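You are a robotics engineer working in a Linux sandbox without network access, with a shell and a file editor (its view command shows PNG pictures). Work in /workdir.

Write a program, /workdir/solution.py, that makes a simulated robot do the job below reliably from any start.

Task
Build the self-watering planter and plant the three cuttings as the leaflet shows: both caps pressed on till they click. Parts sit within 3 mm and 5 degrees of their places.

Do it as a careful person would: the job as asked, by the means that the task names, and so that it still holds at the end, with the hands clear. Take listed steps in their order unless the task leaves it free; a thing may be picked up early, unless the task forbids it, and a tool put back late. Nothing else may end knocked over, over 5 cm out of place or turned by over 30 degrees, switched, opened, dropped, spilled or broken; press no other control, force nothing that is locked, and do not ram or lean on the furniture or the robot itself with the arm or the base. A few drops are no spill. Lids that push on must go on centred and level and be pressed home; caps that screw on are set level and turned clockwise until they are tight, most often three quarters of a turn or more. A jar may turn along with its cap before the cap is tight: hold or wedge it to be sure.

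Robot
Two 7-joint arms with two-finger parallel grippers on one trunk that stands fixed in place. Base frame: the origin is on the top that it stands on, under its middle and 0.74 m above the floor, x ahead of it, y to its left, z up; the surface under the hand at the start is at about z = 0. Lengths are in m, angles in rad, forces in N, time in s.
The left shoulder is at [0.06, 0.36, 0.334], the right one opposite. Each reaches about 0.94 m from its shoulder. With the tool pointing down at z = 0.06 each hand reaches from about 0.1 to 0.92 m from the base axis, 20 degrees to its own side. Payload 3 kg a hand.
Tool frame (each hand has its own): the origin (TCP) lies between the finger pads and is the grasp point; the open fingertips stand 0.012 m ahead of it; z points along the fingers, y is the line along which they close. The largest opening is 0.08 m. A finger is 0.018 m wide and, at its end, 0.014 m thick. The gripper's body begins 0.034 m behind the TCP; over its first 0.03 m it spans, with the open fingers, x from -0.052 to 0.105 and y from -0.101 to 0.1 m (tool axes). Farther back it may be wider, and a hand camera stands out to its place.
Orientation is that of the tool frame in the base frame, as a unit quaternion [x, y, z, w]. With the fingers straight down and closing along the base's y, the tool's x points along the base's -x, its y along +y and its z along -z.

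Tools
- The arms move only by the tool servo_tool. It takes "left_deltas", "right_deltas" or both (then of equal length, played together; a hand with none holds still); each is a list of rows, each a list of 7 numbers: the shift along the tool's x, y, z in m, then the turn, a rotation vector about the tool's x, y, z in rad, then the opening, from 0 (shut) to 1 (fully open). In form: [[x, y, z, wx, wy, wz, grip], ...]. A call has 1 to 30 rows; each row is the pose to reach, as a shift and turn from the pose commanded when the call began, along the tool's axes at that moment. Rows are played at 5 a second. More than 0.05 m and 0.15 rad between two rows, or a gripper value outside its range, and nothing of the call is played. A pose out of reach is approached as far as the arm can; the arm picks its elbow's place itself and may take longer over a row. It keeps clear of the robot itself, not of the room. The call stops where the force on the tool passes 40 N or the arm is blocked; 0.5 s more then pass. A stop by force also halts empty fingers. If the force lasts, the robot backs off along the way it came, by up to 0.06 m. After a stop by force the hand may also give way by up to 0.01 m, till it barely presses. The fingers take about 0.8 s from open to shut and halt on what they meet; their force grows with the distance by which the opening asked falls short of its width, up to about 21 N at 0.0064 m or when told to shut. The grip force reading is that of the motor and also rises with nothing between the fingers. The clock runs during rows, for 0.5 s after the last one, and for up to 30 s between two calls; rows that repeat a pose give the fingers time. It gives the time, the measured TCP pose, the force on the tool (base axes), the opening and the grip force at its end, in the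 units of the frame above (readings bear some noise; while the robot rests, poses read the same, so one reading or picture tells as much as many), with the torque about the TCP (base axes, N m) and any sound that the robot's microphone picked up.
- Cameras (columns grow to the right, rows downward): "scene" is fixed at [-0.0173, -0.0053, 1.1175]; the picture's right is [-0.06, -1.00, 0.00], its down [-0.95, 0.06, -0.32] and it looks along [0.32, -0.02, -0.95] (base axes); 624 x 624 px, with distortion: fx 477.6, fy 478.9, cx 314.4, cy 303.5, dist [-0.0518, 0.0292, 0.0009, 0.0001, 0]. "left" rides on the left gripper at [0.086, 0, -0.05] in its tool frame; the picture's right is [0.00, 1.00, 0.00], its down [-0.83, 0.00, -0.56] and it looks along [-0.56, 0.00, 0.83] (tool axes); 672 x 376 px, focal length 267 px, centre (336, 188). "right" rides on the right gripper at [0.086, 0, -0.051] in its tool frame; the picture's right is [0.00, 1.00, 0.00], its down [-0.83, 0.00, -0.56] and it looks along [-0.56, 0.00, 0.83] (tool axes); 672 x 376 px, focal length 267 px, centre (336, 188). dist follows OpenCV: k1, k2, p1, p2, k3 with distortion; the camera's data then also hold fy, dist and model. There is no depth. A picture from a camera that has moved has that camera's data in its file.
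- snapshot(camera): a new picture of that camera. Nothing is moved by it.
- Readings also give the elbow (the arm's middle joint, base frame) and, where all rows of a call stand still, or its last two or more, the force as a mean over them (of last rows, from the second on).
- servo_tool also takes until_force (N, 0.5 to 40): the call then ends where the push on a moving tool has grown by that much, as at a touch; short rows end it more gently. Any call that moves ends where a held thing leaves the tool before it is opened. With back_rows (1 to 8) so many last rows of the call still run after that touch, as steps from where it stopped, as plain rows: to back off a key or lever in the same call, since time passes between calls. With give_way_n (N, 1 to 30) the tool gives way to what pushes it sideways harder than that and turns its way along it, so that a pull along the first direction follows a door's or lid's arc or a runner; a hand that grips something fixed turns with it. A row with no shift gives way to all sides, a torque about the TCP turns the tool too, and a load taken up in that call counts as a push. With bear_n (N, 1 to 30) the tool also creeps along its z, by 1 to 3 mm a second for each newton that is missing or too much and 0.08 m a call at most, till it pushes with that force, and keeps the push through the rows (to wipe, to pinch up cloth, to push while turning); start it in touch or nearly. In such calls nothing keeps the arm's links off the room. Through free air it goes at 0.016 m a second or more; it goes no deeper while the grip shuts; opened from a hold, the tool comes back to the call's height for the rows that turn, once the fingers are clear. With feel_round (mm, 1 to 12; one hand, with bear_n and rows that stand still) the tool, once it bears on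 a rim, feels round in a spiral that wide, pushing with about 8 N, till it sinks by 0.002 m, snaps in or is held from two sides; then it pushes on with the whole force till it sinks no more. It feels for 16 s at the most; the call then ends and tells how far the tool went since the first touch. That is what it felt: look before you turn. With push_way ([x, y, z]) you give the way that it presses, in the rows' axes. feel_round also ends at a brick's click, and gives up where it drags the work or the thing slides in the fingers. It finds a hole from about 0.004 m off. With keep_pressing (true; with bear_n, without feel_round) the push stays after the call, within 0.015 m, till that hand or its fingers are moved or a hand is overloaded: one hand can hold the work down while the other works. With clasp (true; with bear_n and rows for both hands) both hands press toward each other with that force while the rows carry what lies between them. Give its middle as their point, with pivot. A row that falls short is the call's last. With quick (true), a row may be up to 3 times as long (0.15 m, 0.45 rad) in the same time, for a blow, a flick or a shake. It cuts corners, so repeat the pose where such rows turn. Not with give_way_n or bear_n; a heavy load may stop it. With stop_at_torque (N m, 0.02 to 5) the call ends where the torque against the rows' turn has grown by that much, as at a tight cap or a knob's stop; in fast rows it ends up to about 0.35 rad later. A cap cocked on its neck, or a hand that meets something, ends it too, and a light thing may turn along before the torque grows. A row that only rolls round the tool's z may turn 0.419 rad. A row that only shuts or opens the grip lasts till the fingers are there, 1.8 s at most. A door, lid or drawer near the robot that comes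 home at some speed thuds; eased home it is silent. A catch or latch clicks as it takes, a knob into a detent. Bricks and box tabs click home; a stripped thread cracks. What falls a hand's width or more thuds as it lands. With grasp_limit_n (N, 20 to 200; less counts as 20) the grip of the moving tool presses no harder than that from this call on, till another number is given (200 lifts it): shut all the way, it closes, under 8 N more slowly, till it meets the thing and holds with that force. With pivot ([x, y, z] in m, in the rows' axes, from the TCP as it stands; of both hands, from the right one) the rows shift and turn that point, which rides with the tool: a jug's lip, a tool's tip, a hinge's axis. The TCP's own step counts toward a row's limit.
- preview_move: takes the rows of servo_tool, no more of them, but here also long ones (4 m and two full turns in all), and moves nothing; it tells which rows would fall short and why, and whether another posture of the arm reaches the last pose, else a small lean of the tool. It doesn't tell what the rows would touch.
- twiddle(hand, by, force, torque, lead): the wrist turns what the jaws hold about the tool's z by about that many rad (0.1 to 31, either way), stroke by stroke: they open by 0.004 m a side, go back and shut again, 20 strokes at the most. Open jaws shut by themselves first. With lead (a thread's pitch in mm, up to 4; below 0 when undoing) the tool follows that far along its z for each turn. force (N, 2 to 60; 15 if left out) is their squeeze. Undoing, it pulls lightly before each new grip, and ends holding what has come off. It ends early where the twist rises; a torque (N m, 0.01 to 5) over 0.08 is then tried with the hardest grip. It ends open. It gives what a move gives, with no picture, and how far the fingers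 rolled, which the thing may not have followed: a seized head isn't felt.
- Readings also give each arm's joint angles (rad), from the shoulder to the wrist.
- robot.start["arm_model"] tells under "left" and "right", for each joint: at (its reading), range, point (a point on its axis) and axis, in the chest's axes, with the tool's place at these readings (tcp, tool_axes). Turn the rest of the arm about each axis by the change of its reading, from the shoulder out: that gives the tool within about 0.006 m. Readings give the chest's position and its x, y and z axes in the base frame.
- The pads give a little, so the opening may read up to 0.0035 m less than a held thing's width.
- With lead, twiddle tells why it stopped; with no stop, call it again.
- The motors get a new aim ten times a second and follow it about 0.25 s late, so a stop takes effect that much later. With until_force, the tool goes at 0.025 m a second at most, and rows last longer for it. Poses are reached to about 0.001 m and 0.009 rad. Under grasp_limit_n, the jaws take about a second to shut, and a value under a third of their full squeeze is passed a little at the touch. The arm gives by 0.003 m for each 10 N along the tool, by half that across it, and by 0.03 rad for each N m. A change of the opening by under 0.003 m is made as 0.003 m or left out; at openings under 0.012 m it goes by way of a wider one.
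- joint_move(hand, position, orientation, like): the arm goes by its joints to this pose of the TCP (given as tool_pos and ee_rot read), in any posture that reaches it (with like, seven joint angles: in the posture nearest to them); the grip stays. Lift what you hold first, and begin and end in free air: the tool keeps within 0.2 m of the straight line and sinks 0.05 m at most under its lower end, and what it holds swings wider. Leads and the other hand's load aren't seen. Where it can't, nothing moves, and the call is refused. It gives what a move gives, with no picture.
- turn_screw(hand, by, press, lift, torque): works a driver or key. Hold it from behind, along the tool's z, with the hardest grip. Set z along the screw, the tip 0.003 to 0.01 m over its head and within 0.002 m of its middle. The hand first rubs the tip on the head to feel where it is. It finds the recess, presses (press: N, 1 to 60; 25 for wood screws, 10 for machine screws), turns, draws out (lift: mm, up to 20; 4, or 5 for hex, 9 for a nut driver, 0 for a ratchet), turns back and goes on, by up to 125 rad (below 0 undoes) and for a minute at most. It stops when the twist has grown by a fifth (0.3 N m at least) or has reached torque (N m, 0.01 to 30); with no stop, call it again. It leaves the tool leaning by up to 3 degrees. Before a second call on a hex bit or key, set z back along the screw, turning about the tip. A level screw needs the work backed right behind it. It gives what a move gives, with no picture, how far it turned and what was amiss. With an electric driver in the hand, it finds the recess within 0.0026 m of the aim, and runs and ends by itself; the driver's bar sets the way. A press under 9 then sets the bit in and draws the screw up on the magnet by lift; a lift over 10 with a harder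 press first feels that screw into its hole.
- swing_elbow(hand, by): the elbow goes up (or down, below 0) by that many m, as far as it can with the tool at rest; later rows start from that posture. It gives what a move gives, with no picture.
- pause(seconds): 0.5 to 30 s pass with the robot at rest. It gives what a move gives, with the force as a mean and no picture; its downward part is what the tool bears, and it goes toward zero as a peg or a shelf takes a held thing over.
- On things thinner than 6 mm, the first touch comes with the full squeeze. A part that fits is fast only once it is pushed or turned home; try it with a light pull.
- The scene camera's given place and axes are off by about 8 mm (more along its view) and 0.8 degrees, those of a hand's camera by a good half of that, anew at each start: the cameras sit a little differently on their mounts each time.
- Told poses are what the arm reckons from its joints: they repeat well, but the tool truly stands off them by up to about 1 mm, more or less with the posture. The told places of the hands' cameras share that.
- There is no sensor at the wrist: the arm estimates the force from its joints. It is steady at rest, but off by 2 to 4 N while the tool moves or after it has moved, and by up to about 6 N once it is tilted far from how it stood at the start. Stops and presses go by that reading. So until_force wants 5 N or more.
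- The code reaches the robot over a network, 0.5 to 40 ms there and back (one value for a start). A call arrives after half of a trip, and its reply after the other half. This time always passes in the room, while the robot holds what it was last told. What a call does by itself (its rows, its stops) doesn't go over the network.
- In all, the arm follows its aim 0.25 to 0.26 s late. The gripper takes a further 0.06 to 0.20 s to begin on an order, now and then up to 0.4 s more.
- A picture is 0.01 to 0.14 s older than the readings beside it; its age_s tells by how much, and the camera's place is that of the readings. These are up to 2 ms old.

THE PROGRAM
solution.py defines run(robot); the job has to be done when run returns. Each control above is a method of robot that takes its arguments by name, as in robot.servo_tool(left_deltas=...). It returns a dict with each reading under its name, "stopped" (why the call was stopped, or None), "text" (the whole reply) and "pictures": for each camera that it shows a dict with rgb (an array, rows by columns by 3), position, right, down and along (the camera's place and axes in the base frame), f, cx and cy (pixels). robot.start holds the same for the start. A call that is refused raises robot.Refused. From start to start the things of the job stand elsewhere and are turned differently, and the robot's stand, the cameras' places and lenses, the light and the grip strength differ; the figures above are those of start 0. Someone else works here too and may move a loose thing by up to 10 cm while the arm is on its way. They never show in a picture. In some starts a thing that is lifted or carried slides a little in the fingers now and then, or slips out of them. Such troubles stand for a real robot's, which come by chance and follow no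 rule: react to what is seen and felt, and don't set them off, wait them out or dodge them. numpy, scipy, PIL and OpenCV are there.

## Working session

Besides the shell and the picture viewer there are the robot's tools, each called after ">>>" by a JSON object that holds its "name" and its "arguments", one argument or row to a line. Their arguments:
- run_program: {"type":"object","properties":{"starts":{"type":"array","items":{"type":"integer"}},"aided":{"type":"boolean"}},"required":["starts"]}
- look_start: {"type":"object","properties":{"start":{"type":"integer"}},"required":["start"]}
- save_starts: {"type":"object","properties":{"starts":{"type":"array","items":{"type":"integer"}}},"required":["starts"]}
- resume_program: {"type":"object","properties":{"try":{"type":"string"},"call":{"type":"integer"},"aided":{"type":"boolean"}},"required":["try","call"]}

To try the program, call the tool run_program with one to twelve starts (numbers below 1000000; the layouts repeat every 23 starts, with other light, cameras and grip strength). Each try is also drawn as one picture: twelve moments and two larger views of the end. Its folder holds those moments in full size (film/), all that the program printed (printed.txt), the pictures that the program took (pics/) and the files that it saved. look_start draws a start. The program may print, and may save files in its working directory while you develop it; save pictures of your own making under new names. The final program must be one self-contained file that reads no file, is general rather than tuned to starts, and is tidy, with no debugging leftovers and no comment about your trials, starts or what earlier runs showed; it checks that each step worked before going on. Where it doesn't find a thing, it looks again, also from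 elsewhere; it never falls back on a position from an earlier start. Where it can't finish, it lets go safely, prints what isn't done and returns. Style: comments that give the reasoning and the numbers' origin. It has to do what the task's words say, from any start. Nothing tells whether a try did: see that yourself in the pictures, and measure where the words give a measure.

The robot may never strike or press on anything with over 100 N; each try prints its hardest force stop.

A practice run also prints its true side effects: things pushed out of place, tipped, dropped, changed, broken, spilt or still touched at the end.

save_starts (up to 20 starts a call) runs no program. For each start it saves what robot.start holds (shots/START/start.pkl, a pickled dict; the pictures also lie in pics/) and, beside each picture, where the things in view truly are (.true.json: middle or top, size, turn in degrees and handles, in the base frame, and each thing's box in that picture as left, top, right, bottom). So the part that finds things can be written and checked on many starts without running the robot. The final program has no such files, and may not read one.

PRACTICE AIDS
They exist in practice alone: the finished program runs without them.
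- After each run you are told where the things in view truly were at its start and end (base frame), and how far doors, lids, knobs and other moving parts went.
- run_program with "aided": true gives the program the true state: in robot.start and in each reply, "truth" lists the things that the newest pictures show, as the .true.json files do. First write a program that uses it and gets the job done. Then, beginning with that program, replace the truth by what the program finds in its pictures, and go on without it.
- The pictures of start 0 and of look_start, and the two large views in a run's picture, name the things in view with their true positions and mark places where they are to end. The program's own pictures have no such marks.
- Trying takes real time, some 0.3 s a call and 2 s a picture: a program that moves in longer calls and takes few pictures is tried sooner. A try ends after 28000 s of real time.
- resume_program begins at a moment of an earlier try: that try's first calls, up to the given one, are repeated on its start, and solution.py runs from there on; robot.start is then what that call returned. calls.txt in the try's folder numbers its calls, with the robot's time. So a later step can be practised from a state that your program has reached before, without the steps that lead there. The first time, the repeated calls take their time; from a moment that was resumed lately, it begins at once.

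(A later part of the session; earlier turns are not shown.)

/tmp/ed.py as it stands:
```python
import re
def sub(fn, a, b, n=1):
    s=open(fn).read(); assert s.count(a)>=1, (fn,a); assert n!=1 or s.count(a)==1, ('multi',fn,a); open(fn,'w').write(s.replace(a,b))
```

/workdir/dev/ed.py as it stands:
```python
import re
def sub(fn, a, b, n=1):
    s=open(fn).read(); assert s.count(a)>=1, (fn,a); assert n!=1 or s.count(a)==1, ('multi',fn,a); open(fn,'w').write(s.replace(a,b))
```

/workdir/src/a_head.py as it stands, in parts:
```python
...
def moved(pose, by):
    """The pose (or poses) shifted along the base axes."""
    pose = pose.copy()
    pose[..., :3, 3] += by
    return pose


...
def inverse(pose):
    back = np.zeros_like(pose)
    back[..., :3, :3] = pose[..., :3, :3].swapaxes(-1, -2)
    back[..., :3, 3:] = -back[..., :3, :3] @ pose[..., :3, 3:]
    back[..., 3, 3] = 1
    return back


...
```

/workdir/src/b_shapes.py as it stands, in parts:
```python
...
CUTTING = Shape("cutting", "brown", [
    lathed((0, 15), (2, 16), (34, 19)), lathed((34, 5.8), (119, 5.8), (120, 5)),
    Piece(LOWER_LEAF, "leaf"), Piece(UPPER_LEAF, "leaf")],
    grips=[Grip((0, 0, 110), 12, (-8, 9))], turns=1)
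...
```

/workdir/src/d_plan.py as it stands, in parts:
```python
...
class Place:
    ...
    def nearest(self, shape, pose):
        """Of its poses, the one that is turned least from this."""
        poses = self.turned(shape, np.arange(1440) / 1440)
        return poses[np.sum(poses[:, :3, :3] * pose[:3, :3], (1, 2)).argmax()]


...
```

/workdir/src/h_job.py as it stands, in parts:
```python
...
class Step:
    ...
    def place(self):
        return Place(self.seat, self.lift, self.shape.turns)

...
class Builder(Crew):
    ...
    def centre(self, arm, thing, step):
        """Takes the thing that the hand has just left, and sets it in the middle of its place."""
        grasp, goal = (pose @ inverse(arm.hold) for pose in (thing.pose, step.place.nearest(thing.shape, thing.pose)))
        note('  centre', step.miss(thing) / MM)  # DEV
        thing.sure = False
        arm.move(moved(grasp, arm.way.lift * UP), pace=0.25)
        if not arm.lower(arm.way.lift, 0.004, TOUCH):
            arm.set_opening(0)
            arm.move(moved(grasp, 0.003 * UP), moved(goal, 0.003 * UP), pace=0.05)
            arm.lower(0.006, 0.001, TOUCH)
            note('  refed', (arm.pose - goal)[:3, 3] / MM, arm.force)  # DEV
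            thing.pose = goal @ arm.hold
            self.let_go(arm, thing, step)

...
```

```bash
cd /workdir && for s in 63 64 67; do echo "== $s"; grep "PLAN\|centre\|TRUE\|sits" runs/028_start$s/log.txt | sed -n '/PLAN cane/,$p' | cut -c1-190 | head -62; done | head -150
```

```text
== 63
[1058s #673] PLAN cane arch right [ 413.7 -383.7   92.5] g 0 p6y-90 p6y90 0.07 True
[1104s #704]   sits cane arch 0.91 278 0.70090413 [-0.   0.8 -1.1] 1.41 err [-1.5  1.  -1.6] tilt 1.4/1 yaw 89.9/90.0
[1104s #704]   TRUE ([0.339, 0.004, 0.153], [0.065, 0.24], 1, 90.0) 2.30
[1104s #704]   centre 2.30
[1120s #713]   sits cane arch 0.96 311 0.69801474 [-1.   0.1 -0. ] 0.65 err [-2.1 -0.5  0.4] tilt 0.6/0 yaw 90.2/90.0
[1120s #713]   TRUE ([0.341, 0.004, 0.152], [0.065, 0.24], 0, 90.0) 1.12
[1122s #714] PLAN cane arch right [ 415.7 -508.4   87.5] g 0 p0y92 p0y90 0.04 True
[1161s #742]   sits cane arch 0.94 301 0.68038285 [-0.3  0.7 -1. ] 2.65 err [-0.7  0.4 -1.6] tilt 2.6/3 yaw 90.2/-90.0
[1161s #742]   TRUE ([0.345, -0.136, 0.153], [0.065, 0.24], 3, -90.0) 3.71
[1161s #742]   centre 3.71
[1177s #751]   sits cane arch 0.88 317 0.7019414 [-0.6  0.2 -0.3] 0.54 err [-1.5 -0.5  0.2] tilt 0.5/0 yaw 89.8/-90.0
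[1177s #751]   TRUE ([0.342, -0.136, 0.152], [0.065, 0.24], 0, -90.0) 0.49
[1179s #752] PLAN cutting right [ 483.1 -327.5   60. ] g 0 p40y-100 p40y140 0.39 True
[1226s #782]   sits cutting 0.92 86 0.66915745 [ 0.3 -1.4  0.4] 0.71 err [0.6 0.  0.4] tilt 0.5/0 yaw -90.5/-90.0
[1226s #782]   TRUE ([0.286, 0.011, 0.104], [0.044, 0.164], 0, -90.0) 1.93
[1226s #782]   centre 1.93
[1242s #791]   sits cutting 0.90 83 0.6774979 [-0.3 -0.6  0.5] 0.58 err [0.  0.1 0.5] tilt 0.2/0 yaw -89.5/-89.0
[1242s #791]   TRUE ([0.286, 0.012, 0.104], [0.044, 0.164], 0, -89.0) 0.93
[1243s #792] PLAN cutting right [ 538.4 -501.2   60. ] g 0 p0y54 p0y177 0.08 True
[1292s #822]   sits cutting 0.95 123 0.4949888 [-0.3 -1.  -0.3] 0.44 err [ 0.  -0.5 -0.3] tilt 0.4/0 yaw -90.3/-90.0
[1292s #822]   TRUE ([0.287, -0.079, 0.104], [0.044, 0.164], 0, -90.0) 1.44
[1292s #822]   centre 1.44
[1308s #831]   sits cutting 0.96 120 0.5126643 [-0.1 -1.6 -0.2] 0.54 err [ 0.2 -0.  -0.2] tilt 0.4/0 yaw -89.7/-89.0
[1308s #831]   TRUE ([0.287, -0.08, 0.104], [0.044, 0.164], 0, -89.0) 1.95
[1308s #831]   centre 1.95
[1324s #840]   sits cutting 0.97 119 0.4982864 [-0.2 -1.6 -0. ] 0.34 err [ 1.1 -1.  -0. ] tilt 0.3/0 yaw -90.3/-90.0
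[1324s #840]   TRUE ([0.286, -0.079, 0.104], [0.044, 0.164], 0, -90.0) 1.90
[1324s #840]   centre 1.90
[1341s #849]   sits cutting 0.97 121 0.47045168 [ 0.1 -1.1 -0.3] 0.49 err [ 0.4 -0.5 -0.3] tilt 0.3/0 yaw -89.7/-89.0
[1341s #849]   TRUE ([0.287, -0.079, 0.104], [0.044, 0.164], 0, -89.0) 1.41
[1342s #850] PLAN cutting right [ 329.5 -636.6   60. ] g 0 p48y43 p48y142 2.02 True
[1390s #880]   sits cutting 0.95 61 0.54894054 [-0.5 -1.2  0.6] 0.49 err [0.8 0.3 0.6] tilt 0.5/0 yaw -90.3/-90.0
[1390s #880]   TRUE ([0.287, -0.17, 0.104], [0.044, 0.164], 0, -90.0) 1.80
[1390s #880]   centre 1.80
[1406s #889]   sits cutting 0.98 61 0.65009564 [-0.7 -1.6  0.6] 0.58 err [1.4 0.  0.6] tilt 0.4/0 yaw -90.5/-90.0
[1406s #889]   TRUE ([0.286, -0.17, 0.104], [0.044, 0.164], 0, -90.0) 2.22
[1406s #889]   centre 2.22
[1422s #898]   sits cutting 0.97 62 0.56522137 [-0.6 -1.3  0.6] 0.35 err [ 1.6 -0.7  0.6] tilt 0.3/0 yaw -90.0/-90.0
[1422s #898]   TRUE ([0.286, -0.169, 0.104], [0.044, 0.164], 0, -90.0) 1.82
[1422s #898]   centre 1.82
[1438s #907]   sits cutting 0.97 62 0.595133 [-0.8 -0.6  0.5] 0.35 err [ 1.2 -0.8  0.5] tilt 0.3/0 yaw -89.9/-90.0
[1438s #907]   TRUE ([0.286, -0.168, 0.104], [0.044, 0.164], 0, -90.0) 1.31
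[1470s #930]   sits deck 0.93 676 0.5097591 [0.1 0.  1.6] 0.25 err [ 0.1 -0.8  1.6] tilt 0.2/0 yaw -90.1/-90.0
[1470s #930]   sits filler cap 0.97 93 0.74592775 [-0.1  0.5 -0.7] 0.24 err [-1.2 -0.3  1.3] tilt 0.0/0
[1470s #930]   sits pot 0.91 297 0.6459831 [ 0.1 -0.7  0.5] 0.31 err [ 0.5 -1.5  1.8] tilt 0.1/0
[1470s #930]   sits pot 0.93 294 0.66629934 [ 0.1 -0.6  0.3] 0.31 err [ 0.3 -0.5  1.8] tilt 0.1/0
[1470s #930]   sits pot 0.92 333 0.6643564 [-0.5 -0.9  0.6] 0.25 err [-0.4 -0.7  2.2] tilt 0.1/0
[1470s #930]   sits gauge tube 0.79 33 0.43204254 [ 1.3  1.7 -1.1] 0.25 err [0.4 0.8 0.1] tilt 0.1/0
[1470s #930]   sits gauge cap 0.77 127 0.5294742 [-0.2  0.1  0.4] 0.06 err [0.2 0.8 1.1] tilt 0.0/0
[1470s #930]   sits cane arch 0.86 1271 0.83939356 [-0.2 -0.6 -1.2] 0.25 err [-0.1 -1.   0.9] tilt 0.4/0 yaw 89.8/90.0
[1470s #930]   sits cane arch 0.83 1076 0.8083209 [ 0.3  0.8 -1. ] 0.60 err [-0.1 -0.4  1.3] tilt 0.4/0 yaw 89.4/-90.0
[1470s #930]   sits cutting 0.91 380 0.5285837 [-0.1  0.4 -0.2] 0.95 err [1.3 0.9 1.6] tilt 0.2/0 yaw -89.2/-89.0
[1470s #930]   sits cutting 0.91 323 0.57708514 [ 0.3 -0.6 -0.4] 1.68 err [0.8 0.7 1.4] tilt 0.3/0 yaw -88.4/-89.0
[1470s #930]   sits cutting 0.88 323 0.40601447 [-0.3  0.3 -0.7] 0.59 err [0.3 0.6 1.6] tilt 0.0/0 yaw -89.5/-90.0
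== 64
[948s #602] PLAN cane arch right [ 414.8 -283.7   92.8] g 0 p7y90 p7y90 0.05 True
[992s #631]   sits cane arch 0.88 308 0.69514936 [ 0.1  1.4 -0.2] 0.68 err [-0.2 -1.   0.3] tilt 0.7/0 yaw 89.8/-90.0
[992s #631]   TRUE ([0.341, 0.104, 0.152], [0.065, 0.24], 0, -90.0) 0.41
[994s #632] PLAN cane arch right [ 414.5 -408.7   91.6] g 0 p2y-90 p2y90 0.05 True
[1039s #662]   sits cane arch 0.88 318 0.7451031 [ 0.1  2.9 -1.7] 0.62 err [-1.2  0.7 -1.2] tilt 0.6/0 yaw 90.0/90.0
[1039s #662]   TRUE ([0.342, -0.036, 0.152], [0.065, 0.24], 0, 90.0) 1.94
[1040s #663] PLAN cutting right [ 115.3 -143.9   60. ] g 0 p34y82 p34y130 0.96 True
[1084s #691]   sits cutting 0.96 108 0.4334018 [-0.4 -1.8 -0.3] 0.61 err [ 0.4 -0.1 -0.3] tilt 0.5/0 yaw -89.7/-89.0
[1084s #691]   TRUE ([0.286, 0.11, 0.104], [0.044, 0.164], 0, -89.0) 2.31
[1084s #691]   centre 2.31
[1101s #700]   sits cutting 0.95 108 0.44510183 [-1.5 -0.8  0.2] 1.65 err [ 0.2 -1.   0.2] tilt 0.4/0 yaw -88.5/-88.0
[1101s #700]   TRUE ([0.285, 0.112, 0.104], [0.044, 0.164], 0, -88.0) 2.19
[1101s #700]   centre 2.19
[1118s #709]   sits cutting 0.95 110 0.44324294 [-1.  -0.9 -0.1] 0.84 err [ 0.8 -1.  -0.1] tilt 0.4/0 yaw -89.4/-89.0
[1118s #709]   TRUE ([0.285, 0.112, 0.104], [0.044, 0.164], 0, -89.0) 1.75
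[1118s #709]   centre 1.75
[1135s #718]   sits cutting 0.95 110 0.4335532 [-1.7 -1.1  0. ] 1.67 err [ 1.  -0.3  0. ] tilt 0.5/0 yaw -88.5/-88.0
[1135s #718]   TRUE ([0.284, 0.111, 0.104], [0.044, 0.164], 0, -88.0) 2.53
[1137s #719] PLAN cutting right [285.  110.7 104. ] g 0 p37y138 p36y136 0.44 True
[1174s #745]   sits cutting 0.95 111 0.4318522 [-1.3 -1.2 -0.3] 0.69 err [ 0.7  0.1 -0.3] tilt 0.7/0 yaw -90.3/-90.0
[1174s #745]   TRUE ([0.285, 0.11, 0.104], [0.044, 0.164], 0, -90.0) 2.42
[1174s #745]   centre 2.42
[1190s #754]   sits cutting 0.96 108 0.43555945 [-1.  -1.   0.2] 6.25 err [ 0.1 -0.4  0.2] tilt 0.4/0 yaw -83.9/-83.0
[1190s #754]   TRUE ([0.286, 0.111, 0.104], [0.044, 0.164], 0, -83.0) 0.00
[1229s #784] PLAN cutting right [285.9 111.1 103.9] g 0 p42y-167 p42y-175 0.42 True
[1274s #813]   sits cutting 0.91 69 0.49665132 [ 0.  -0.8  0.2] 0.63 err [ 0.7 -0.3  0.2] tilt 0.4/0 yaw -89.6/-90.0
[1274s #813]   TRUE ([0.287, 0.111, 0.104], [0.044, 0.164], 0, -90.0) 1.19
[1276s #814] PLAN cutting right [ 319.4 -345.7   65.6] g 0 p46y-73 p46y-158 0.60 True
[1329s #848]   sits cutting 0.91 78 0.3084534 [ 0.4 -1.1  0.5] 1.41 err [1.3 0.6 0.5] tilt 0.3/0 yaw -88.7/-90.0
[1329s #848]   TRUE ([0.287, 0.02, 0.104], [0.044, 0.164], 0, -90.0) 1.50
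[1329s #848]   centre 1.50
[1346s #857]   sits cutting 0.94 79 0.3220355 [ 0.2 -1.2  0.1] 0.42 err [ 1.2 -0.6  0.1] tilt 0.4/0 yaw -90.3/-90.0
[1346s #857]   TRUE ([0.287, 0.021, 0.104], [0.044, 0.164], 0, -90.0) 1.59
[1346s #857]   centre 1.59
[1362s #866]   sits cutting 0.95 82 0.31787267 [ 0.3 -1.1  0.3] 0.60 err [ 1.2 -0.4  0.3] tilt 0.3/0 yaw -89.6/-90.0
[1362s #866]   TRUE ([0.287, 0.021, 0.104], [0.044, 0.164], 0, -90.0) 1.39
[1362s #866]   centre 1.39
[1378s #875]   sits cutting 0.91 81 0.3127723 [-0.  -1.1  0.3] 0.56 err [ 0.9 -0.4  0.3] tilt 0.3/0 yaw -89.6/-90.0
[1378s #875]   TRUE ([0.287, 0.021, 0.104], [0.044, 0.164], 0, -90.0) 1.40
[1380s #876] PLAN cutting right [ 533.6 -407.7   60. ] g 0 p34y37 p34y167 0.44 True
[1428s #907]   sits cutting 0.94 95 0.40824065 [-1.  -1.5  0.4] 0.74 err [0.4 0.  0.4] tilt 0.4/0 yaw -89.5/-89.0
[1428s #907]   TRUE ([0.286, -0.07, 0.104], [0.044, 0.164], 0, -89.0) 2.17
[1428s #907]   centre 2.17
[1444s #916]   sits cutting 0.96 94 0.4252411 [-0.6 -1.5  0.3] 1.17 err [ 0.9 -0.9  0.3] tilt 0.3/0 yaw -89.0/-89.0
[1444s #916]   TRUE ([0.286, -0.069, 0.104], [0.044, 0.164], 0, -89.0) 1.95
[1444s #916]   centre 1.95
[1461s #925]   sits cutting 0.97 94 0.43334925 [ 0.  -1.7 -0.1] 1.48 err [ 0.7 -0.1 -0.1] tilt 0.4/0 yaw -88.7/-88.0
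[1461s #925]   TRUE ([0.287, -0.07, 0.104], [0.044, 0.164], 0, -88.0) 2.09
[1461s #925]   centre 2.09
[1478s #934]   sits cutting 0.96 95 0.3926538 [-0.8 -1.8  0.4] 2.18 err [ 0.8 -0.2  0.4] tilt 0.4/0 yaw -87.9/-88.0
[1478s #934]   TRUE ([0.286, -0.07, 0.104], [0.044, 0.164], 0, -88.0) 2.30
[1480s #935] PLAN cutting left [286.8 -70.2 104.4] g 0 p32y-117 p32y-120 0.32 True
[1524s #964]   sits cutting 0.97 80 0.6177568 [-1.2 -0.4 -0.1] 0.50 err [ 1.2  1.3 -0.1] tilt 0.2/0 yaw -90.4/-90.0
[1524s #964]   TRUE ([0.285, -0.069, 0.104], [0.044, 0.164], 0, -90.0) 1.19
[1547s #983]   sits deck 0.95 734 0.7053765 [-0.   0.1  0.1] 0.25 err [-0.9 -1.7  0.1] tilt 0.2/0 yaw -90.1/-90.0
[1547s #983]   sits filler cap 0.93 160 0.83917403 [-0.   0.2 -0.3] 0.23 err [-1.2 -1.6  0.2] tilt 0.0/0
[1547s #983]   sits pot 0.91 302 0.6647782 [-1.2 -1.2  0.3] 0.28 err [ 0.2 -2.1  0. ] tilt 0.1/0
[1547s #983]   sits pot 0.97 316 0.7063834 [ 0.6 -1.3  0.5] 0.36 err [-0.1 -2.2  0.4] tilt 0.1/0
[1547s #983]   sits pot 0.94 324 0.6756572 [-0.6 -0.8  0.4] 0.31 err [-0.6 -1.6  0.6] tilt 0.1/0
[1547s #983]   sits gauge tube 0.96 27 0.4607126 [0.7 0.1 0.3] 0.24 err [-0.3 -1.8  0.2] tilt 0.1/0
[1547s #983]   sits gauge cap 0.82 197 0.730954 [-0.3  0.4  0.9] 0.18 err [-0.7 -1.4  1.5] tilt 0.2/0
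[1547s #983]   sits cane arch 0.76 1262 0.8072626 [-0.6  0.4 -1.1] 0.61 err [ 0.  -0.7 -0.7] tilt 0.6/0 yaw 89.6/-90.0
== 67
[956s #611] PLAN cane arch right [ 423.  -370.4   92. ] g 0 p0y93 p0y90 0.05 True
[1001s #642]   sits cane arch 0.96 247 0.73693156 [-0.1  0.1 -0.7] 1.45 err [-1.1  0.3 -1.3] tilt 1.4/1 yaw 90.1/-90.0
[1001s #642]   TRUE ([0.339, 0.004, 0.153], [0.065, 0.24], 1, -90.0) 2.32
[1001s #642]   centre 2.32
[1016s #651]   sits cane arch 0.94 311 0.738954 [-0.3  0.2 -0.5] 1.02 err [-0.6  0.1 -1. ] tilt 1.0/1 yaw 90.3/-90.0
[1016s #651]   TRUE ([0.342, 0.004, 0.153], [0.065, 0.24], 1, -90.0) 1.21
[1018s #652] PLAN cane arch right [ 429.8 -495.    91.8] g 0 p4y-87 p4y90 0.05 True
[1060s #681]   sits cane arch 0.82 305 0.65987813 [-0.5  0.3 -0.9] 0.96 err [-1.   0.4 -1.4] tilt 1.0/1 yaw -89.7/90.0
[1060s #681]   TRUE ([0.343, -0.136, 0.153], [0.065, 0.24], 1, 90.0) 1.03
[1062s #682] PLAN cutting left [124.4 -69.3  60. ] g 0 p38y-27 p38y-180 0.36 True
[1109s #713]   sits cutting 0.92 75 0.5161919 [-1.4 -1.   0. ] 0.49 err [1.2 1.4 0. ] tilt 0.2/0 yaw -90.2/-90.0
[1109s #713]   TRUE ([0.284, 0.012, 0.104], [0.044, 0.164], 0, -90.0) 1.93
[1109s #713]   centre 1.93
[1125s #722]   sits cutting 0.89 73 0.49419603 [0.1 0.2 0.1] 0.31 err [0.8 0.7 0.1] tilt 0.1/0 yaw -89.5/-90.0
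[1125s #722]   TRUE ([0.286, 0.014, 0.104], [0.044, 0.164], 0, -90.0) 0.18
[1127s #723] PLAN cutting right [ 393.3 -232.4   60. ] g 0 p-4y-12 p-4y-14 1.50 True
[1191s #755]   sits cutting 0.99 155 0.22158387 [-1.3 -0.4  0.4] 5.09 err [0.4 1.8 0.4] tilt 0.2/0 yaw -84.8/-85.0
[1191s #755]   TRUE ([0.285, -0.078, 0.104], [0.044, 0.164], 0, -85.0) 2.19
[1222s #781] PLAN cutting left [285.1 -76.8 104.3] g 0 p27y-169 p27y-175 0.22 True
[1268s #810]   sits cutting 0.97 108 0.24864015 [-0.5 -1.4  0.1] 0.46 err [0.5 1.1 0.1] tilt 0.2/0 yaw -90.2/-90.0
[1268s #810]   TRUE ([0.286, -0.078, 0.104], [0.044, 0.164], 0, -90.0) 1.70
[1268s #810]   centre 1.70
[1284s #819]   sits cutting 0.97 110 0.2848679 [-0.3 -0.2 -0.3] 0.15 err [ 0.9  1.5 -0.3] tilt 0.1/0 yaw -89.8/-90.0
[1284s #819]   TRUE ([0.286, -0.077, 0.104], [0.044, 0.164], 0, -90.0) 0.26
[1286s #820] PLAN cutting right [ 213.2 -554.3   60. ] g 0 p49y-28 p49y143 1.74 True
[1339s #851]   sits cutting 0.95 59 0.57469064 [ 1.  -0.9 -0. ] 0.23 err [ 1.4  0.2 -0. ] tilt 0.2/0 yaw -89.8/-90.0
[1339s #851]   TRUE ([0.287, -0.168, 0.104], [0.044, 0.164], 0, -90.0) 1.58
[1339s #851]   centre 1.58
[1356s #860]   sits cutting 0.97 59 0.593644 [-0.3 -0.1  0.1] 0.06 err [1.  0.3 0.1] tilt 0.1/0 yaw -89.8/-90.0
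[1356s #860]   TRUE ([0.286, -0.167, 0.104], [0.044, 0.164], 0, -90.0) 0.34
[1386s #882]   sits deck 0.96 681 0.7444922 [-0.  -0.  -0.1] 0.09 err [-0.2 -0.1 -0.1] tilt 0.1/0 yaw -89.9/-90.0
```

```bash
cd /workdir
cat > /tmp/e1.py <<'E'
from ed import sub
f='/workdir/src/h_job.py'
sub(f,'''        """Takes the thing that the hand has just left, and sets it in the middle of its place."""
        grasp, goal = (pose @ inverse(arm.hold) for pose in (thing.pose, step.place.nearest(thing.shape, thing.pose)))
''','''        """Takes the thing that the hand has just left, and sets it in the middle of its place. A
        cutting may have missed by chance or for hanging aslant, so half the miss is allowed for."""
        seat = step.place.nearest(thing.shape, thing.pose)
        if thing.shape is CUTTING:
            arm.hold = moved(arm.hold, arm.hold[:3, :3] @ ((inverse(seat) @ thing.pose)[:3, 3] * [0.5, 0.5, 0]))
        grasp, goal = thing.pose @ inverse(arm.hold), seat @ inverse(arm.hold)
''')
E
./py /tmp/e1.py; cat src/a_head.py src/b_shapes.py | grep -v '# DEV$'
```

```text
"""Builds the self-watering planter of the leaflet with two arms and their hand cameras.

The hands first photograph the whole table, calibrate their cameras on the trough and find
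every part. Then the parts go in one by one, in the leaflet's order. Each is measured again from
close by, gripped, measured in the fingers, fed into its place with a force stop, and looked at
once it is released. A part that lies on its side, or that cannot be taken the way it has to go
in, is first stood on a free spot of the table.

Lengths are in m and angles in rad, except where a number is multiplied by MM or DEG. A pose is a
4 x 4 matrix. The parts' measures were taken from pictures of the parts.
"""
import re
from contextlib import suppress
from functools import cached_property, lru_cache

import cv2
import numpy as np
from scipy.ndimage import gaussian_filter1d, map_coordinates
from scipy.spatial import ConvexHull, cKDTree
from scipy.spatial.distance import cdist
from scipy.spatial.transform import Rotation

MM = 0.001
DEG = np.pi / 180
UP = np.array([0.0, 0.0, 1.0])


class Trouble(Exception):
    """A step did not go as planned. The caller looks again and tries anew."""


class NoWay(Trouble):
    """An arm finds no free way to where it should go. It has not moved."""


class Blocked(Trouble):
    """An arm has met something, or cannot go on."""


class DeadEnd(Trouble):
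    """Trying anew would not help."""


class Slip(Trouble):
    """The held thing has left this arm's fingers."""

    def __init__(self, arm):
        super().__init__(f"a part slipped out of the {arm.side} hand")
        self.arm = arm


# ----------------------------------------------------------------------------- poses

def pose_of(position=(0, 0, 0), rotation=None):
    pose = np.eye(4)
    pose[:3, 3] = position
    if rotation is not None:
        pose[:3, :3] = rotation
    return pose


def trued(pose):
    """The pose with its axes made exactly square."""
    return pose_of(pose[:3, 3], Rotation.from_matrix(pose[:3, :3]).as_matrix())


def turn(x=0.0, y=0.0, z=0.0):
    """The pose that turns by this rotation vector."""
    return pose_of(rotation=cv2.Rodrigues(np.array([x, y, z], float))[0])


def turns_about(axis, angles):
    """The poses that turn by these angles about x (0), y (1) or z (2)."""
    poses = np.tile(np.eye(4), (len(angles), 1, 1))
    i, j = (axis + 1) % 3, (axis + 2) % 3
    poses[:, i, i] = poses[:, j, j] = np.cos(angles)
    poses[:, j, i], poses[:, i, j] = np.sin(angles), -np.sin(angles)
    return poses


def moved(pose, by):
    """The pose (or poses) shifted along the base axes."""
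    pose = pose.copy()
    pose[..., :3, 3] += by
    return pose


def placed(pose, points):
    return np.asarray(points) @ pose[:3, :3].T + pose[:3, 3]


def inverse(pose):
    back = np.zeros_like(pose)
    back[..., :3, :3] = pose[..., :3, :3].swapaxes(-1, -2)
    back[..., :3, 3:] = -back[..., :3, :3] @ pose[..., :3, 3:]
    back[..., 3, 3] = 1
    return back


def rotation_vector(rotation):
    return Rotation.from_matrix(rotation).as_rotvec()


def unit(vector):
    vector = np.asarray(vector, float)
    return vector / np.maximum(np.linalg.norm(vector, axis=-1, keepdims=True), 1e-12)


def yaw_of(pose):
    return np.arctan2(pose[1, 0], pose[0, 0])


def tilt_of(pose):
    return np.arccos(np.clip(pose[2, 2], -1, 1))


def wrapped(angle):
    return (angle + np.pi) % (2 * np.pi) - np.pi


def levelled(pose):
    """The upright pose on the table under this one."""
    return pose_of(pose[:3, 3] * [1, 1, 0]) @ turn(z=yaw_of(pose))


def gap_between(a, b):
    """How far apart two poses are, and by what angle."""
    return np.linalg.norm(a[:3, 3] - b[:3, 3]), np.linalg.norm(rotation_vector(a[:3, :3].T @ b[:3, :3]))


def between(a, b, share):
    """The pose that lies this share of the way from a to b."""
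    twist = rotation_vector(a[:3, :3].T @ b[:3, :3])
    return moved(a @ turn(*(twist * share)), (b[:3, 3] - a[:3, 3]) * share)


def tool_pose(position, yaw=0.0, pitch=0.0):
    """Fingers down, the camera toward -x; then pitched about the line along which the fingers
    close (above 0 the camera rises over the TCP), and turned about the vertical."""
    return pose_of(position) @ turn(z=yaw) @ turn(y=pitch + np.pi)


# ----------------------------------------------------------------------------- the things' shapes

def ring(radius, middle, count=40):
    angles = np.arange(count) * 2 * np.pi / count
    return np.c_[radius * np.cos(angles), radius * np.sin(angles), np.zeros(count)] + middle


class Piece:
    """A convex piece of a thing, given by its corners in mm."""

    def __init__(self, corners, colour=None):
        self.corners = np.asarray(corners, float) * MM
        self.colour = colour
        self.middle = self.corners.mean(0)
        self.extent = np.linalg.norm(self.corners - self.middle, axis=1).max()
        hull = ConvexHull(self.corners)
        self.faces = np.unique(hull.equations.round(5), axis=0)
        # Points over the surface, about 6 mm apart, for keeping clear of it.
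        skin = []
        for triangle in self.corners[hull.simplices]:
            count = int(np.linalg.norm(triangle - triangle[[1, 2, 0]], axis=1).max() / 0.005) + 1
            i, j = np.triu_indices(count + 1)
            skin.append(np.c_[i, j - i, count - j] / count @ triangle)
        skin = np.vstack([self.corners, *skin])
        self.skin = skin[np.unique((skin / 0.006).round(), axis=0, return_index=True)[1]]

    def heights(self, points):
        """How far the points lie over each face."""
        return points @ self.faces[:, :3].T + self.faces[:, 3]

    def span(self, start, ends):
        """Where the lines from start (0) through ends (1) enter and leave the piece. A line
        that misses it leaves before it enters."""
        rates = (ends - start) @ self.faces[:, :3].T
        meets = -self.heights(start) / np.where(np.abs(rates) < 1e-12, 1e-12, rates)
        return (np.where(rates < 0, meets, -np.inf).max(1),
                np.where(rates >= 0, meets, np.inf).min(1))


def lathed(*profile, at=(0, 0), colour=None):
    """A round piece from its (height, radius) pairs."""
    return Piece(np.vstack([ring(radius, [*at, height]) for height, radius in profile]), colour)


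def block(xs, ys, zs):
    return Piece([[x, y, z] for x in xs for y in ys for z in zs])


def rod(start, end, radius):
    way = unit(np.subtract(end, start))
    across = np.array([[way[2], 0, -way[0]], [0, 1, 0], way])     # rods lie in the x-z plane
    section = ring(radius, [0, 0, 0], 20) @ across
    return Piece(np.vstack([section + start, section + end]))


def circle_mark(middle, radius, brighter):
    """A sharp round edge on a level face: its points, outward directions, and on which side it
    is brighter (1 inside, -1 outside, 0 unknown)."""
    count = int(np.clip(3 * radius, 20, 48))
    return ring(radius, middle, count) * MM, ring(1, [0, 0, 0], count), np.full(count, brighter)


def line_mark(start, end, outward, count):
    return np.linspace(start, end, count) * MM, np.tile(outward, (count, 1)), np.ones(count)


class Grip:
    """A place to hold a thing by: a rod of this width through a point (mm). The pads' middles may
    lie up to leeway (mm, back and forth) along the rod from there. They close across the rod from
    any side or, where it is flat, along closing. On their way they may have to pass a wider spot.
    Second-best grips have a cost."""

    def __init__(self, point, width, leeway, along=UP, closing=None, passing=0, cost=0.0):
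        self.point, self.width, self.leeway = np.array(point) * MM, width * MM, np.array(leeway) * MM
        self.openings = max(width, passing) * MM + np.array([0.014, 0.009])     # to take, to let go
        self.flat, self.cost = closing is not None, cost
        across = closing if self.flat else (0, 1, 0)
        self.frame = pose_of(self.point, np.array([np.cross(across, along), across, along]).T)

    def holds(self, side, lean, along, across):
        """The thing's poses in the tool frame, and their costs, for numbers from 0 to 1: from
        which side the pads close, how the fingers lean about that line, and how far off the best
        spot the pads lie. They are 18 mm square, with their middles 2 mm ahead of the TCP."""
        side = 2 * np.pi * (np.floor(2 * side) / 2 if self.flat else side)
        lean, along, across = 2 * np.pi * lean, 2 * along - 1, 2 * across - 1
        brink = 0.007 * (np.abs(np.cos(lean)) + np.abs(np.sin(lean)))       # 2 mm inside their edge
        shifts = np.c_[brink * across, 0 * across, np.abs(along) * self.leeway[(along > 0).astype(int)]]
        pads = turns_about(2, side) @ moved(turns_about(1, lean), shifts)
        off = 0.6 * along ** 2 + across ** 2
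        return inverse(self.frame @ pads @ pose_of([0, 0, -0.002])), self.cost + 0.7 * off + 0.6 * off ** 2


def end_grip(length):
    """A short round thing that lies can be taken by its two ends."""
    return Grip((0, 0, length / 2), length, (-4, 4), along=(1, 0, 0), closing=UP, cost=1)


class Shape:
    """A kind of thing. Its frame has z up and its origin under its middle as it stands.

    grips lists the best first. turns counts the ways that it may be turned about z in its place;
    0 for any way. A thing that is not outlined is measured by its marks alone. solid picks the
    points (mm) of its surface by which it is looked for.
    """

    def __init__(self, name, colour, pieces, marks=(), grips=(), turns=0, outlined=True, solid=None):
        self.name, self.colour, self.pieces = name, colour, pieces
        self.marks = [np.concatenate(column) for column in zip(*marks)]
        self.grips, self.turns = grips, turns
        self.body = [piece for piece in pieces if piece.colour != "leaf"]
        self.outlined = pieces if outlined else []
        self.corners = np.vstack([piece.corners for piece in self.body])
        self.skin = np.vstack([piece.skin for piece in pieces])
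        self.height = self.corners[:, 2].max()
        self.radius = np.linalg.norm(self.corners[:, :2], axis=1).max()
        self.width = np.ptp(self.corners[:, :2], axis=0).min()
        self.middle = np.array([0, 0, self.height / 2])
        # A part stands safely on the table if it is at least a sixth as wide as it is tall.
        self.stands = bool(grips) and self.width > self.height / 6
        self.extent = np.linalg.norm(self.skin - self.middle, axis=1).max()
        self.large = self.extent > 0.15
        # Probes lie a little inside it, where pictures from any side show its colour. The halo
        # lies a little outside, where they should not.
        skin = np.vstack([piece.skin for piece in self.body])
        outward = np.vstack([piece.faces[piece.heights(piece.skin).argmax(1), :3] for piece in self.body])
        some = np.random.default_rng(0).permutation(np.flatnonzero(solid(skin / MM) if solid else skin[:, 2] > -1))
        count = int(np.clip(2000 * self.extent, 60, 200))
        self.probes = (skin - 0.0015 * outward)[some[:count]]
        if self.large:      # from above, all pictures show its colour over it and under it too
            some = some[np.abs(outward[some, 2]) < 0.9]
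        halo, hull = (skin + 0.006 * outward)[some[:8 * count]], ConvexHull(self.corners).equations
        self.halo = halo[(halo @ hull[:, :3].T + hull[:, 3]).max(1) > 0.004][:count]

    @cached_property
    def sparse_skin(self):
        """Points of its skin, each as far as may be from those before: the first few will do for it."""
        chosen, apart = [], np.linalg.norm(self.skin - self.middle, axis=1)
        for _ in range(250):
            chosen.append(self.skin[apart.argmax()])
            apart = np.minimum(apart, np.linalg.norm(self.skin - chosen[-1], axis=1))
        return np.array(chosen)


PICK_LIFT = 0.045       # straight up out of the board's deepest hole (25 mm), with room to spare


class Thing:
    def __init__(self, shape, pose):
        self.shape, self.pose = shape, pose
        self.held = False
        self.fitted = False     # sits in its place in the planter
        self.lift = PICK_LIFT   # how far straight up it has to be lifted from where it is
        self.lost = False       # it is not where its pose says
        self.sure = True        # its pose is, or was till it was lost, good enough to plan a grip
        self.set_here = False   # the robot itself has set it where it is
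        self.clicked = False    # a cap that was heard to snap on
        self.presses = 0        # how often a cap was pressed in vain since it was set on
        self.early_moves = 3    # how often it may still be moved before its turn

    @property
    def pose(self):
        return self._pose

    @pose.setter
    def pose(self, pose):
        """Each measurement builds on the last, so rounding errors would grow if left in."""
        self._pose = trued(pose)

    @property
    def middle(self):
        return placed(self.pose, self.shape.middle)

    @property
    def bottom(self):
        return placed(self.pose, self.shape.corners)[:, 2].min()

    @property
    def standing(self):
        return bool(tilt_of(self.pose) < 0.3)

    def set_down(self, spot, upright):
        """Its pose when set down on the spot, by the least turn: upright, or else on its side."""
        tilt = tilt_of(self.pose)
        wanted = 0 if upright else tilt if abs(tilt - np.pi / 2) < 0.3 else np.pi / 2
        hinge = unit(np.cross(UP, self.pose[:3, 2]) + [1e-6, 0, 0])
        pose = turn(*hinge * (wanted - tilt)) @ moved(self.pose, -self.middle)
        return moved(pose, spot - placed(pose, self.shape.corners)[:, 2].min() * UP)


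# Places in the frame of the trough or the deck (mm): x runs toward the end with the gauge.
POT_PLACES = [(-115, -8), (-25, -8), (65, -8)]
GAUGE_PLACE = (140, -28)
FILLER_PLACE = (140, 28)
ARCH_PLACES = [(-105, 46), (35, 46)]
ARCH_SOCKETS = [(x + leg, y) for x, y in ARCH_PLACES for leg in (-45, 45)]

TROUGH = Shape("trough", "grey", [
    block((-175, 175), (-57, 57), (0, 5)),
    block((-180, 180), (-62.5, -57), (0, 60)), block((-180, 180), (57, 62.5), (0, 60)),
    block((-180, -174.5), (-57, 57), (0, 60)), block((174.5, 180), (-57, 57), (0, 60)),
    *[lathed((0, 11), (20, 11), at=place) for place in POT_PLACES]], marks=[
    *[circle_mark((*place, 20), 11.2, 1) for place in POT_PLACES],
    *[circle_mark((*place, 20), 6.4, -1) for place in POT_PLACES],
    circle_mark((*GAUGE_PLACE, 18), 17.2, 1), circle_mark((*GAUGE_PLACE, 18), 11.6, -1)], outlined=False)

DECK_TOP = 12       # over the lower edge of the lip that drops into the trough
DECK = Shape("deck", "white", [
    block((-180, 180), (-62.5, 62.5), (8, DECK_TOP)), block((-173, 173), (-56, 56), (0, 8)),
    block((16, 24), (-33, 17), (DECK_TOP, 36)),
    lathed((DECK_TOP, 10.5), (25, 10.5), at=FILLER_PLACE),
    *[lathed((DECK_TOP, 8), (32, 8), at=place) for place in ARCH_SOCKETS]], marks=[
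    *[line_mark((-176, side * 62.5, DECK_TOP), (176, side * 62.5, DECK_TOP), (0, side, 0), 60)
      for side in (-1, 1)],
    *[line_mark((side * 180, -59, DECK_TOP), (side * 180, 59, DECK_TOP), (side, 0, 0), 24)
      for side in (-1, 1)],
    *[circle_mark((*place, DECK_TOP), 24, -1) for place in POT_PLACES],
    circle_mark((*GAUGE_PLACE, DECK_TOP), 11.5, -1), circle_mark((*FILLER_PLACE, 25), 6.5, -1),
    *[circle_mark((*place, 32), 4.3, -1) for place in ARCH_SOCKETS]],
    grips=[Grip((20, -3, 27), 8, (-2, 6), closing=(1, 0, 0))], turns=1, outlined=False,
    solid=lambda points: cdist(points[:, :2], [*POT_PLACES, GAUGE_PLACE]).min(1) > 27)

WICK = Shape("wick", "cream", [lathed((0, 5), (1, 6), (35, 6), (36, 5))],
             marks=[circle_mark((0, 0, 36), 5.2, 0)],
             grips=[Grip((0, 0, 29), 12, (-11, 10)), end_grip(36)])
FILLER_CAP = Shape("filler cap", "blue", [lathed((0, 16), (18, 16), (19.4, 15.4), (20, 14))],
                   grips=[Grip((0, 0, 14), 32, (-4, 7)), end_grip(20)])
POT = Shape("pot", "clay", [lathed((0, 20), (26, 23.5)), lathed((26, 28), (40, 28))],
            marks=[circle_mark((0, 0, 40), 24.5, -1)],
            grips=[Grip((0, 0, 38), 56, (-5, 5))])
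# The tube is held just under its collar, where the pads lie on it over their whole height.
TUBE = Shape("gauge tube", "green", [lathed((0, 10), (1, 11), (95, 11)), lathed((82, 14), (86, 14))],
             marks=[circle_mark((0, 0, 95), 8, -1)],
             grips=[Grip((0, 0, 70), 22, (-20, 1), passing=28), Grip((0, 0, 86), 28, (-2, 3), cost=0.7)])
FLOAT = Shape("gauge float", "red", [
    lathed((0, 5), (2, 7), (30, 7), (35, 2.6)), lathed((35, 2.6), (83, 2.6)),
    lathed((83, 2.6), (87, 6), (102, 6), (105, 4))],
    grips=[Grip((0, 0, 103), 12, (-8, 3)), Grip((0, 0, 20), 14, (-6, 6), cost=1)])
GAUGE_CAP = Shape("gauge cap", "clear", [lathed((0, 15), (34, 15), (36, 14.5), (37.5, 13), (38, 11))],
                  grips=[Grip((0, 0, 23), 30, (-8, 10)), end_grip(38)])
ARCH_LINE = [(-45, 0, 0), *[(-45 * np.cos(a), 0, 126 + 45 * np.sin(a))
                            for a in np.linspace(0, np.pi, 11)], (45, 0, 0)]
ARCH = Shape("cane arch", "cane", [rod(a, b, 4) for a, b in zip(ARCH_LINE, ARCH_LINE[1:])], grips=[
    Grip((0, 0, 170), 8, (-2, 2), along=(1, 0, 0), closing=(0, 1, 0)),
    *[Grip((x, 0, 110), 8, (-30, 10), cost=1) for x in (-45, 45)]], turns=2)
# Points round the edge of each leaf, from its stalk, and two on its midrib.
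LOWER_LEAF = [
    (7.3, 2.9, 46.7), (7.9, -5.5, 47.4), (11.1, -11.1, 52.7), (16.4, -11.2, 57.9),
    (20.7, -9.8, 62.4), (25.4, -6.4, 65.4), (31.3, -1.7, 68.7), (37.9, 4.1, 72.1),
    (31.4, 9, 68.7), (24.2, 14.5, 64.9), (20.6, 16.3, 61.9), (15, 18, 56.9),
    (10.7, 17.3, 52.6), (8.3, 12.3, 48), (17.4, 3.4, 55.1), (26.7, 3.6, 62.6)]
UPPER_LEAF = [
    (-6.2, -5.2, 60.9), (-9.2, 5.5, 63), (-11.9, 9.1, 67.9), (-15.5, 8.7, 73.7),
    (-20.7, 5.5, 78.3), (-24.5, 0.9, 82), (-29.4, -5.2, 85.3), (-34.7, -12.1, 88.1),
    (-28.6, -15.1, 84.3), (-21.7, -18.4, 79.8), (-17.5, -19.4, 77.1), (-11.8, -20.8, 70.9),
    (-6.7, -18, 65.3), (-5.3, -14.2, 61.8), (-16, -6.9, 70.4), (-25, -8.9, 78.3)]
CUTTING = Shape("cutting", "brown", [
    lathed((0, 15), (2, 16), (34, 19)), lathed((34, 5.8), (119, 5.8), (120, 5)),
    Piece(LOWER_LEAF, "leaf"), Piece(UPPER_LEAF, "leaf")],
    grips=[Grip((0, 0, 110), 12, (-8, 9))], turns=1)

# The board has recesses, 15 mm deep, for wicks, float, tube and cuttings, and four sockets.
BOARD_TOP = 20
RECESSES = [(-90, -95, 6.5), (-45, -95, 6.5), (0, -95, 6.5), (45, -95, 7.5), (95, -95, 11.5),
            (-85, -10, 17.7), (0, -10, 17.7), (85, -10, 17.7)]
BOARD = Shape("parts board", "wood", [
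    block((-125, 125), (-115, 115), (0, BOARD_TOP)),
    *[lathed((BOARD_TOP, 7.5), (30, 7.5), at=(x, 85)) for x in (-107.5, -17.5, 17.5, 107.5)]],
    marks=[circle_mark((x, y, BOARD_TOP), radius, -1) for x, y, radius in RECESSES])
LEAFLET = Shape("leaflet", "print", [Piece([[x, y, z] for x in (-210, 210) for y, z in (
    (-96, 0), (96, 0), (54, 265), (60, 262))])], solid=lambda points: (points[:, 1] < 40) & (points[:, 2] < 5))
```

```bash
cd /workdir && cat src/c_arm.py | grep -v '# DEV$'
```

```text
# ----------------------------------------------------------------------------- the arms

FULL_OPENING = 0.08
FINGERTIP = 0.012           # ahead of the TCP
CAMERA_LEAN = 34.3 * DEG    # at this pitch of the tool its camera looks straight down
ROW_SHIFT, ROW_TURN, ROWS_PER_CALL = 0.048, 0.14, 30    # just inside servo_tool's limits
LONGEST_SWING = 0.9         # of a joint in one joint_move: the tool then strays little from a straight line


def hand_boxes(opening):
    """The hand as boxes in the tool frame (lows, highs): two fingertips, two finger roots, the
    body, the block on its back, the camera, its stalk and the handle on the wrist."""
    half = opening / 2 / MM
    boxes = np.array([
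        [-9, half, -7, 9, half + 14, 12], [-9, -half - 14, -7, 9, -half, 12],
        [-11, half + 8, -34, 11, half + 26, -7], [-11, -half - 26, -34, 11, -half - 8, -7],
        [-20, -101, -112, 20, 101, -34], [-52, -17, -82, -20, 17, -44],
        [73, -16, -83, 108, 16, -47], [20, -6, -98, 76, 6, -68],
        [-80, -80, -158, 0, 0, -110]]) * MM
    return boxes[:, :3], boxes[:, 3:]


def camera_pose(picture):
    """A camera's frame has x to the right, y down and z along its view."""
    return trued(pose_of(picture["position"], np.array([picture["right"], picture["down"], picture["along"]]).T))


class Arm:
    """One arm: a model of its joints, and moves of its tool to poses in the base frame."""

    # Radii of the balls that link_balls sets along the arm: shoulder (2), upper arm (2),
    # elbow (2), forearm (6), wrist (4).
    BALLS = np.array([65, 65, 60, 60, 60, 60, 60, 60, 45, 45, 50, 50, 55, 50, 50, 46]) * MM

    def __init__(self, robot, side):
        self.robot, self.side = robot, side
        model = robot.start["arm_model"][side]
        chest = pose_of(robot.start["chest position"], np.array(robot.start["chest axes"]).T)
        self.reference = np.array(model["at"])
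        self.limits = np.array(model["range"])
        self.points = placed(chest, model["point"])
        self.axes = unit(np.array(model["axis"]) @ chest[:3, :3].T)
        self.crosses = np.cross(np.eye(3)[None], self.axes[:, None, :])
        self.tool = trued(chest @ pose_of(model["tcp"], np.array(model["tool_axes"]).T))
        self.base = np.array([*self.points[0, :2], 0.0])
        self.snapped = False            # a cap has been heard to snap
        self.read(robot.start)
        self.aim = self.pose            # the pose last commanded: rows count from it
        self.opening = FULL_OPENING     # the opening last asked for
        self.mounts = []
        self.note_mount(robot.start["pictures"][side])
        self.camera_error = np.eye(4)   # from the camera's told pose to its true one
        self.gains = np.ones(3, np.float32)     # even out the camera's brightness and colour cast
        self.way = None                 # the Way that the hand is on; None in free air
        self.load = self.grip = self.origin = None      # the held thing, its Grip, the Place it came from
        self.hold = np.eye(4)           # the held thing's pose in the tool frame

    # -- model

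    def forward(self, joints):
        """Tool poses, and the joints' points and axes, for rows of joint angles."""
        joints = np.atleast_2d(joints)
        rotation = np.tile(np.eye(3), (len(joints), 1, 1))
        shift = np.zeros((len(joints), 3))
        points, axes = [], []
        for j, cross in enumerate(self.crosses):
            points.append(rotation @ self.points[j] + shift)
            axes.append(rotation @ self.axes[j])
            angle = (joints[:, j] - self.reference[j])[:, None, None]
            rotation = rotation @ (np.eye(3) + np.sin(angle) * cross
                                   + (1 - np.cos(angle)) * (cross @ cross))
            shift = points[-1] - rotation @ self.points[j]
        poses = np.tile(np.eye(4), (len(joints), 1, 1))
        poses[:, :3, :3], poses[:, :3, 3] = rotation, shift
        return poses @ self.tool, np.stack(points, 1), np.stack(axes, 1)

    def solve(self, poses, seeds, rounds=12):
        """Joint angles near the seeds that reach the poses, by damped least squares, and whether
        they do. The third joint, which swings the elbow out, stays as seeded."""
        poses = poses.reshape(-1, 4, 4)
        joints = np.array(np.broadcast_to(seeds, (len(poses), 7)), float)
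        for _ in range(rounds):
            now, points, axes = self.forward(joints)
            twist = rotation_vector(poses[:, :3, :3] @ now[:, :3, :3].transpose(0, 2, 1))
            error = np.hstack([poses[:, :3, 3] - now[:, :3, 3], 0.3 * twist])
            slope = np.concatenate([np.cross(axes, now[:, None, :3, 3] - points), 0.3 * axes], 2)
            slope[:, 2] = 0
            normal = slope.transpose(0, 2, 1) @ slope + 1e-4 * np.eye(6)
            step = (slope @ np.linalg.solve(normal, error[..., None]))[..., 0]
            joints += step * 0.6 / np.maximum(np.abs(step).max(1, keepdims=True), 0.6)
            joints[:, :6] = joints[:, :6].clip(self.limits[:6, 0], self.limits[:6, 1])
        return joints, np.linalg.norm(error, axis=1) < 0.001

    def posture(self, poses, swing=0.0):
        """Elbow-up joint angles for the poses, the third joint at swing, and whether they reach."""
        poses = poses.reshape(-1, 4, 4)
        wrist = poses[:, :3, 3] - 0.2 * poses[:, :3, 2] - self.base
        sign = np.sign(self.axes[0, 2])     # the two arms count their turns in opposite senses
        bearing = np.arctan2(wrist[:, 1], wrist[:, 0])
        seeds = np.tile([0, 0, 0, 2.2, 0, 1.3, 0], (len(poses), 1))
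        seeds[:, 0], seeds[:, 2] = sign * bearing - swing, swing
        seeds[:, 6] = sign * (bearing - np.arctan2(-poses[:, 0, 1], poses[:, 1, 1]))
        joints, reached = self.solve(poses, seeds, rounds=20)
        middle = self.limits[6].mean()
        joints[:, 6] = middle + wrapped(joints[:, 6] - middle)
        return joints, reached

    def slack(self, joints):
        """How far each joint is from the nearer end of its range."""
        return np.minimum(joints - self.limits[:, 0], self.limits[:, 1] - joints)

    def link_balls(self, joints):
        """Tool poses, and the middles of the balls (see BALLS) that stand for the links."""
        poses, points, axes = self.forward(joints)
        shoulder, upper, elbow, wrist = (points[:, j] for j in (1, 2, 3, 4))
        along = axes[:, 4] * np.sign(np.sum(axes[:, 4] * (wrist - elbow), 1, keepdims=True))
        return poses, np.stack([
            shoulder + 0.07 * axes[:, 1], shoulder - 0.07 * axes[:, 1],
            0.6 * shoulder + 0.4 * upper, 0.3 * shoulder + 0.7 * upper,
            elbow + 0.055 * axes[:, 3], elbow - 0.055 * axes[:, 3],
            wrist - 0.31 * along, wrist - 0.22 * along,
            wrist - 0.11 * along + 0.07 * axes[:, 5], wrist - 0.11 * along - 0.07 * axes[:, 5],
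            wrist + 0.075 * axes[:, 5], wrist - 0.075 * axes[:, 5],
            wrist, *[poses[:, :3, 3] - back * poses[:, :3, 2] for back in (0.247, 0.197, 0.152)],
        ], 1)

    # -- moves

    def read(self, reply):
        rotation = Rotation.from_quat(reply[f"{self.side}_ee_rot"]).as_matrix()
        self.pose = pose_of(reply[f"{self.side}_tool_pos"], rotation)
        self.joints = np.array(reply[f"{self.side}_joint angles"])
        self.force = np.array(reply[f"{self.side}_force"])
        self.width = reply[f"{self.side}_gripper_width"]
        self.snapped |= bool(re.search(r"heard:.*(snap|click)", reply["text"]))
        self.reply = reply

    def note_mount(self, picture):
        """The camera's told pose in the tool frame, as a mean that evens out the readings' noise."""
        self.mounts.append(inverse(self.pose) @ camera_pose(picture))
        self.mount = trued(np.mean(self.mounts[:12], 0))

    def rows(self, poses):
        back = inverse(self.aim)
        steps = [back @ pose for pose in poses]
        grip = self.opening / FULL_OPENING
        return {f"{self.side}_deltas": [
            [*s[:3, 3].tolist(), *rotation_vector(s[:3, :3]).tolist(), grip] for s in steps]}

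    def play(self, poses, **options):
        """One call of servo_tool. Returns why it ended early, or None."""
        self.read(self.robot.servo_tool(**self.rows(poses), **options))
        stopped = self.reply["stopped"]
        if not stopped and "out of reach" in self.reply["text"]:
            stopped = "out of reach"
        strayed = np.linalg.norm(self.pose[:3, 3] - poses[-1][:3, 3]) > 0.004
        self.aim = self.pose if stopped or strayed or "bear_n" in options else poses[-1]
        if stopped and "left the tool" in stopped:
            raise Slip(self)
        return stopped

    def heed(self, stopped):
        """On a way that should be free, any early end is trouble."""
        if stopped:
            raise Slip(self) if "left the tool" in stopped else Blocked(f"the {self.side} hand was stopped: {stopped}")

    def move(self, *poses, pace=1.0):
        """Through the poses, at this share of the top speed, easing in and out so that what is
        held does not turn in the pads."""
        knots = [self.aim, *poses]
        lengths = [max(*np.divide(gap_between(a, b), (ROW_SHIFT, ROW_TURN)), 1e-9) for a, b in zip(knots, knots[1:])]
        marks = np.r_[0, np.cumsum(lengths)] / pace
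        # Long ways are cut into equal calls, each with half-speed first and last rows, and one
        # more in which the arm comes to rest.
        calls = int(np.ceil(marks[-1] / (ROWS_PER_CALL - 2)))
        for call in range(calls):
            steps = np.r_[0.5, np.ones(int(np.ceil(marks[-1] / calls)) - 1), 0.5, 0]
            shares = (call + np.cumsum(steps) / steps.sum()) / calls
            places = np.interp(shares * marks[-1], marks, np.arange(len(knots)))
            whole = np.minimum(places.astype(int), len(knots) - 2)
            self.heed(self.play([between(knots[k], knots[k + 1], place - k) for k, place in zip(whole, places)]))

    def lower(self, by, stride, force):
        """Straight down, stride a row, till the tool is pushed back with force. True if it was."""
        count = int(np.ceil(by / stride))
        poses = [moved(self.aim, -by * UP * k / count) for k in range(1, count + 1)]
        for first in range(0, count, ROWS_PER_CALL):
            stopped = self.play(poses[first:first + ROWS_PER_CALL], until_force=force)
            if stopped:
                self.heed(stopped == "out of reach" and stopped)
                return True
        return False

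    def swing(self, like):
        """To this posture in a straight line of the joints, so that the elbow goes the planned way
        too. Where such a move is refused, rows take the tool along the same way."""
        poses = self.forward(np.linspace(self.joints, like, 12))[0]
        try:
            self.read(self.robot.joint_move(
                hand=self.side, position=poses[-1, :3, 3].tolist(), like=like.tolist(),
                orientation=Rotation.from_matrix(poses[-1, :3, :3]).as_quat().tolist()))
        except self.robot.Refused:
            self.move(*poses[1:], pace=0.7)
        else:
            self.aim = self.pose
            self.heed(self.reply["stopped"])

    def follow(self, postures):
        """Through the postures. If something is in the way, the arm goes back the way it came."""
        for start, end in zip([self.joints, *postures], postures):
            swings = np.linspace(start, end, int(np.abs(end - start).max() / LONGEST_SWING) + 2)
            for before, like in zip(swings, swings[1:]):
                try:
                    self.swing(like)
                except Blocked:
                    self.swing(before)
                    raise

    def set_opening(self, opening, **options):
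        """The fingers take up to 0.6 s to begin and 0.8 s for their whole way: 7 rows."""
        self.opening = float(np.clip(opening, 0, FULL_OPENING))
        self.play([self.aim] * 7, **options)
```

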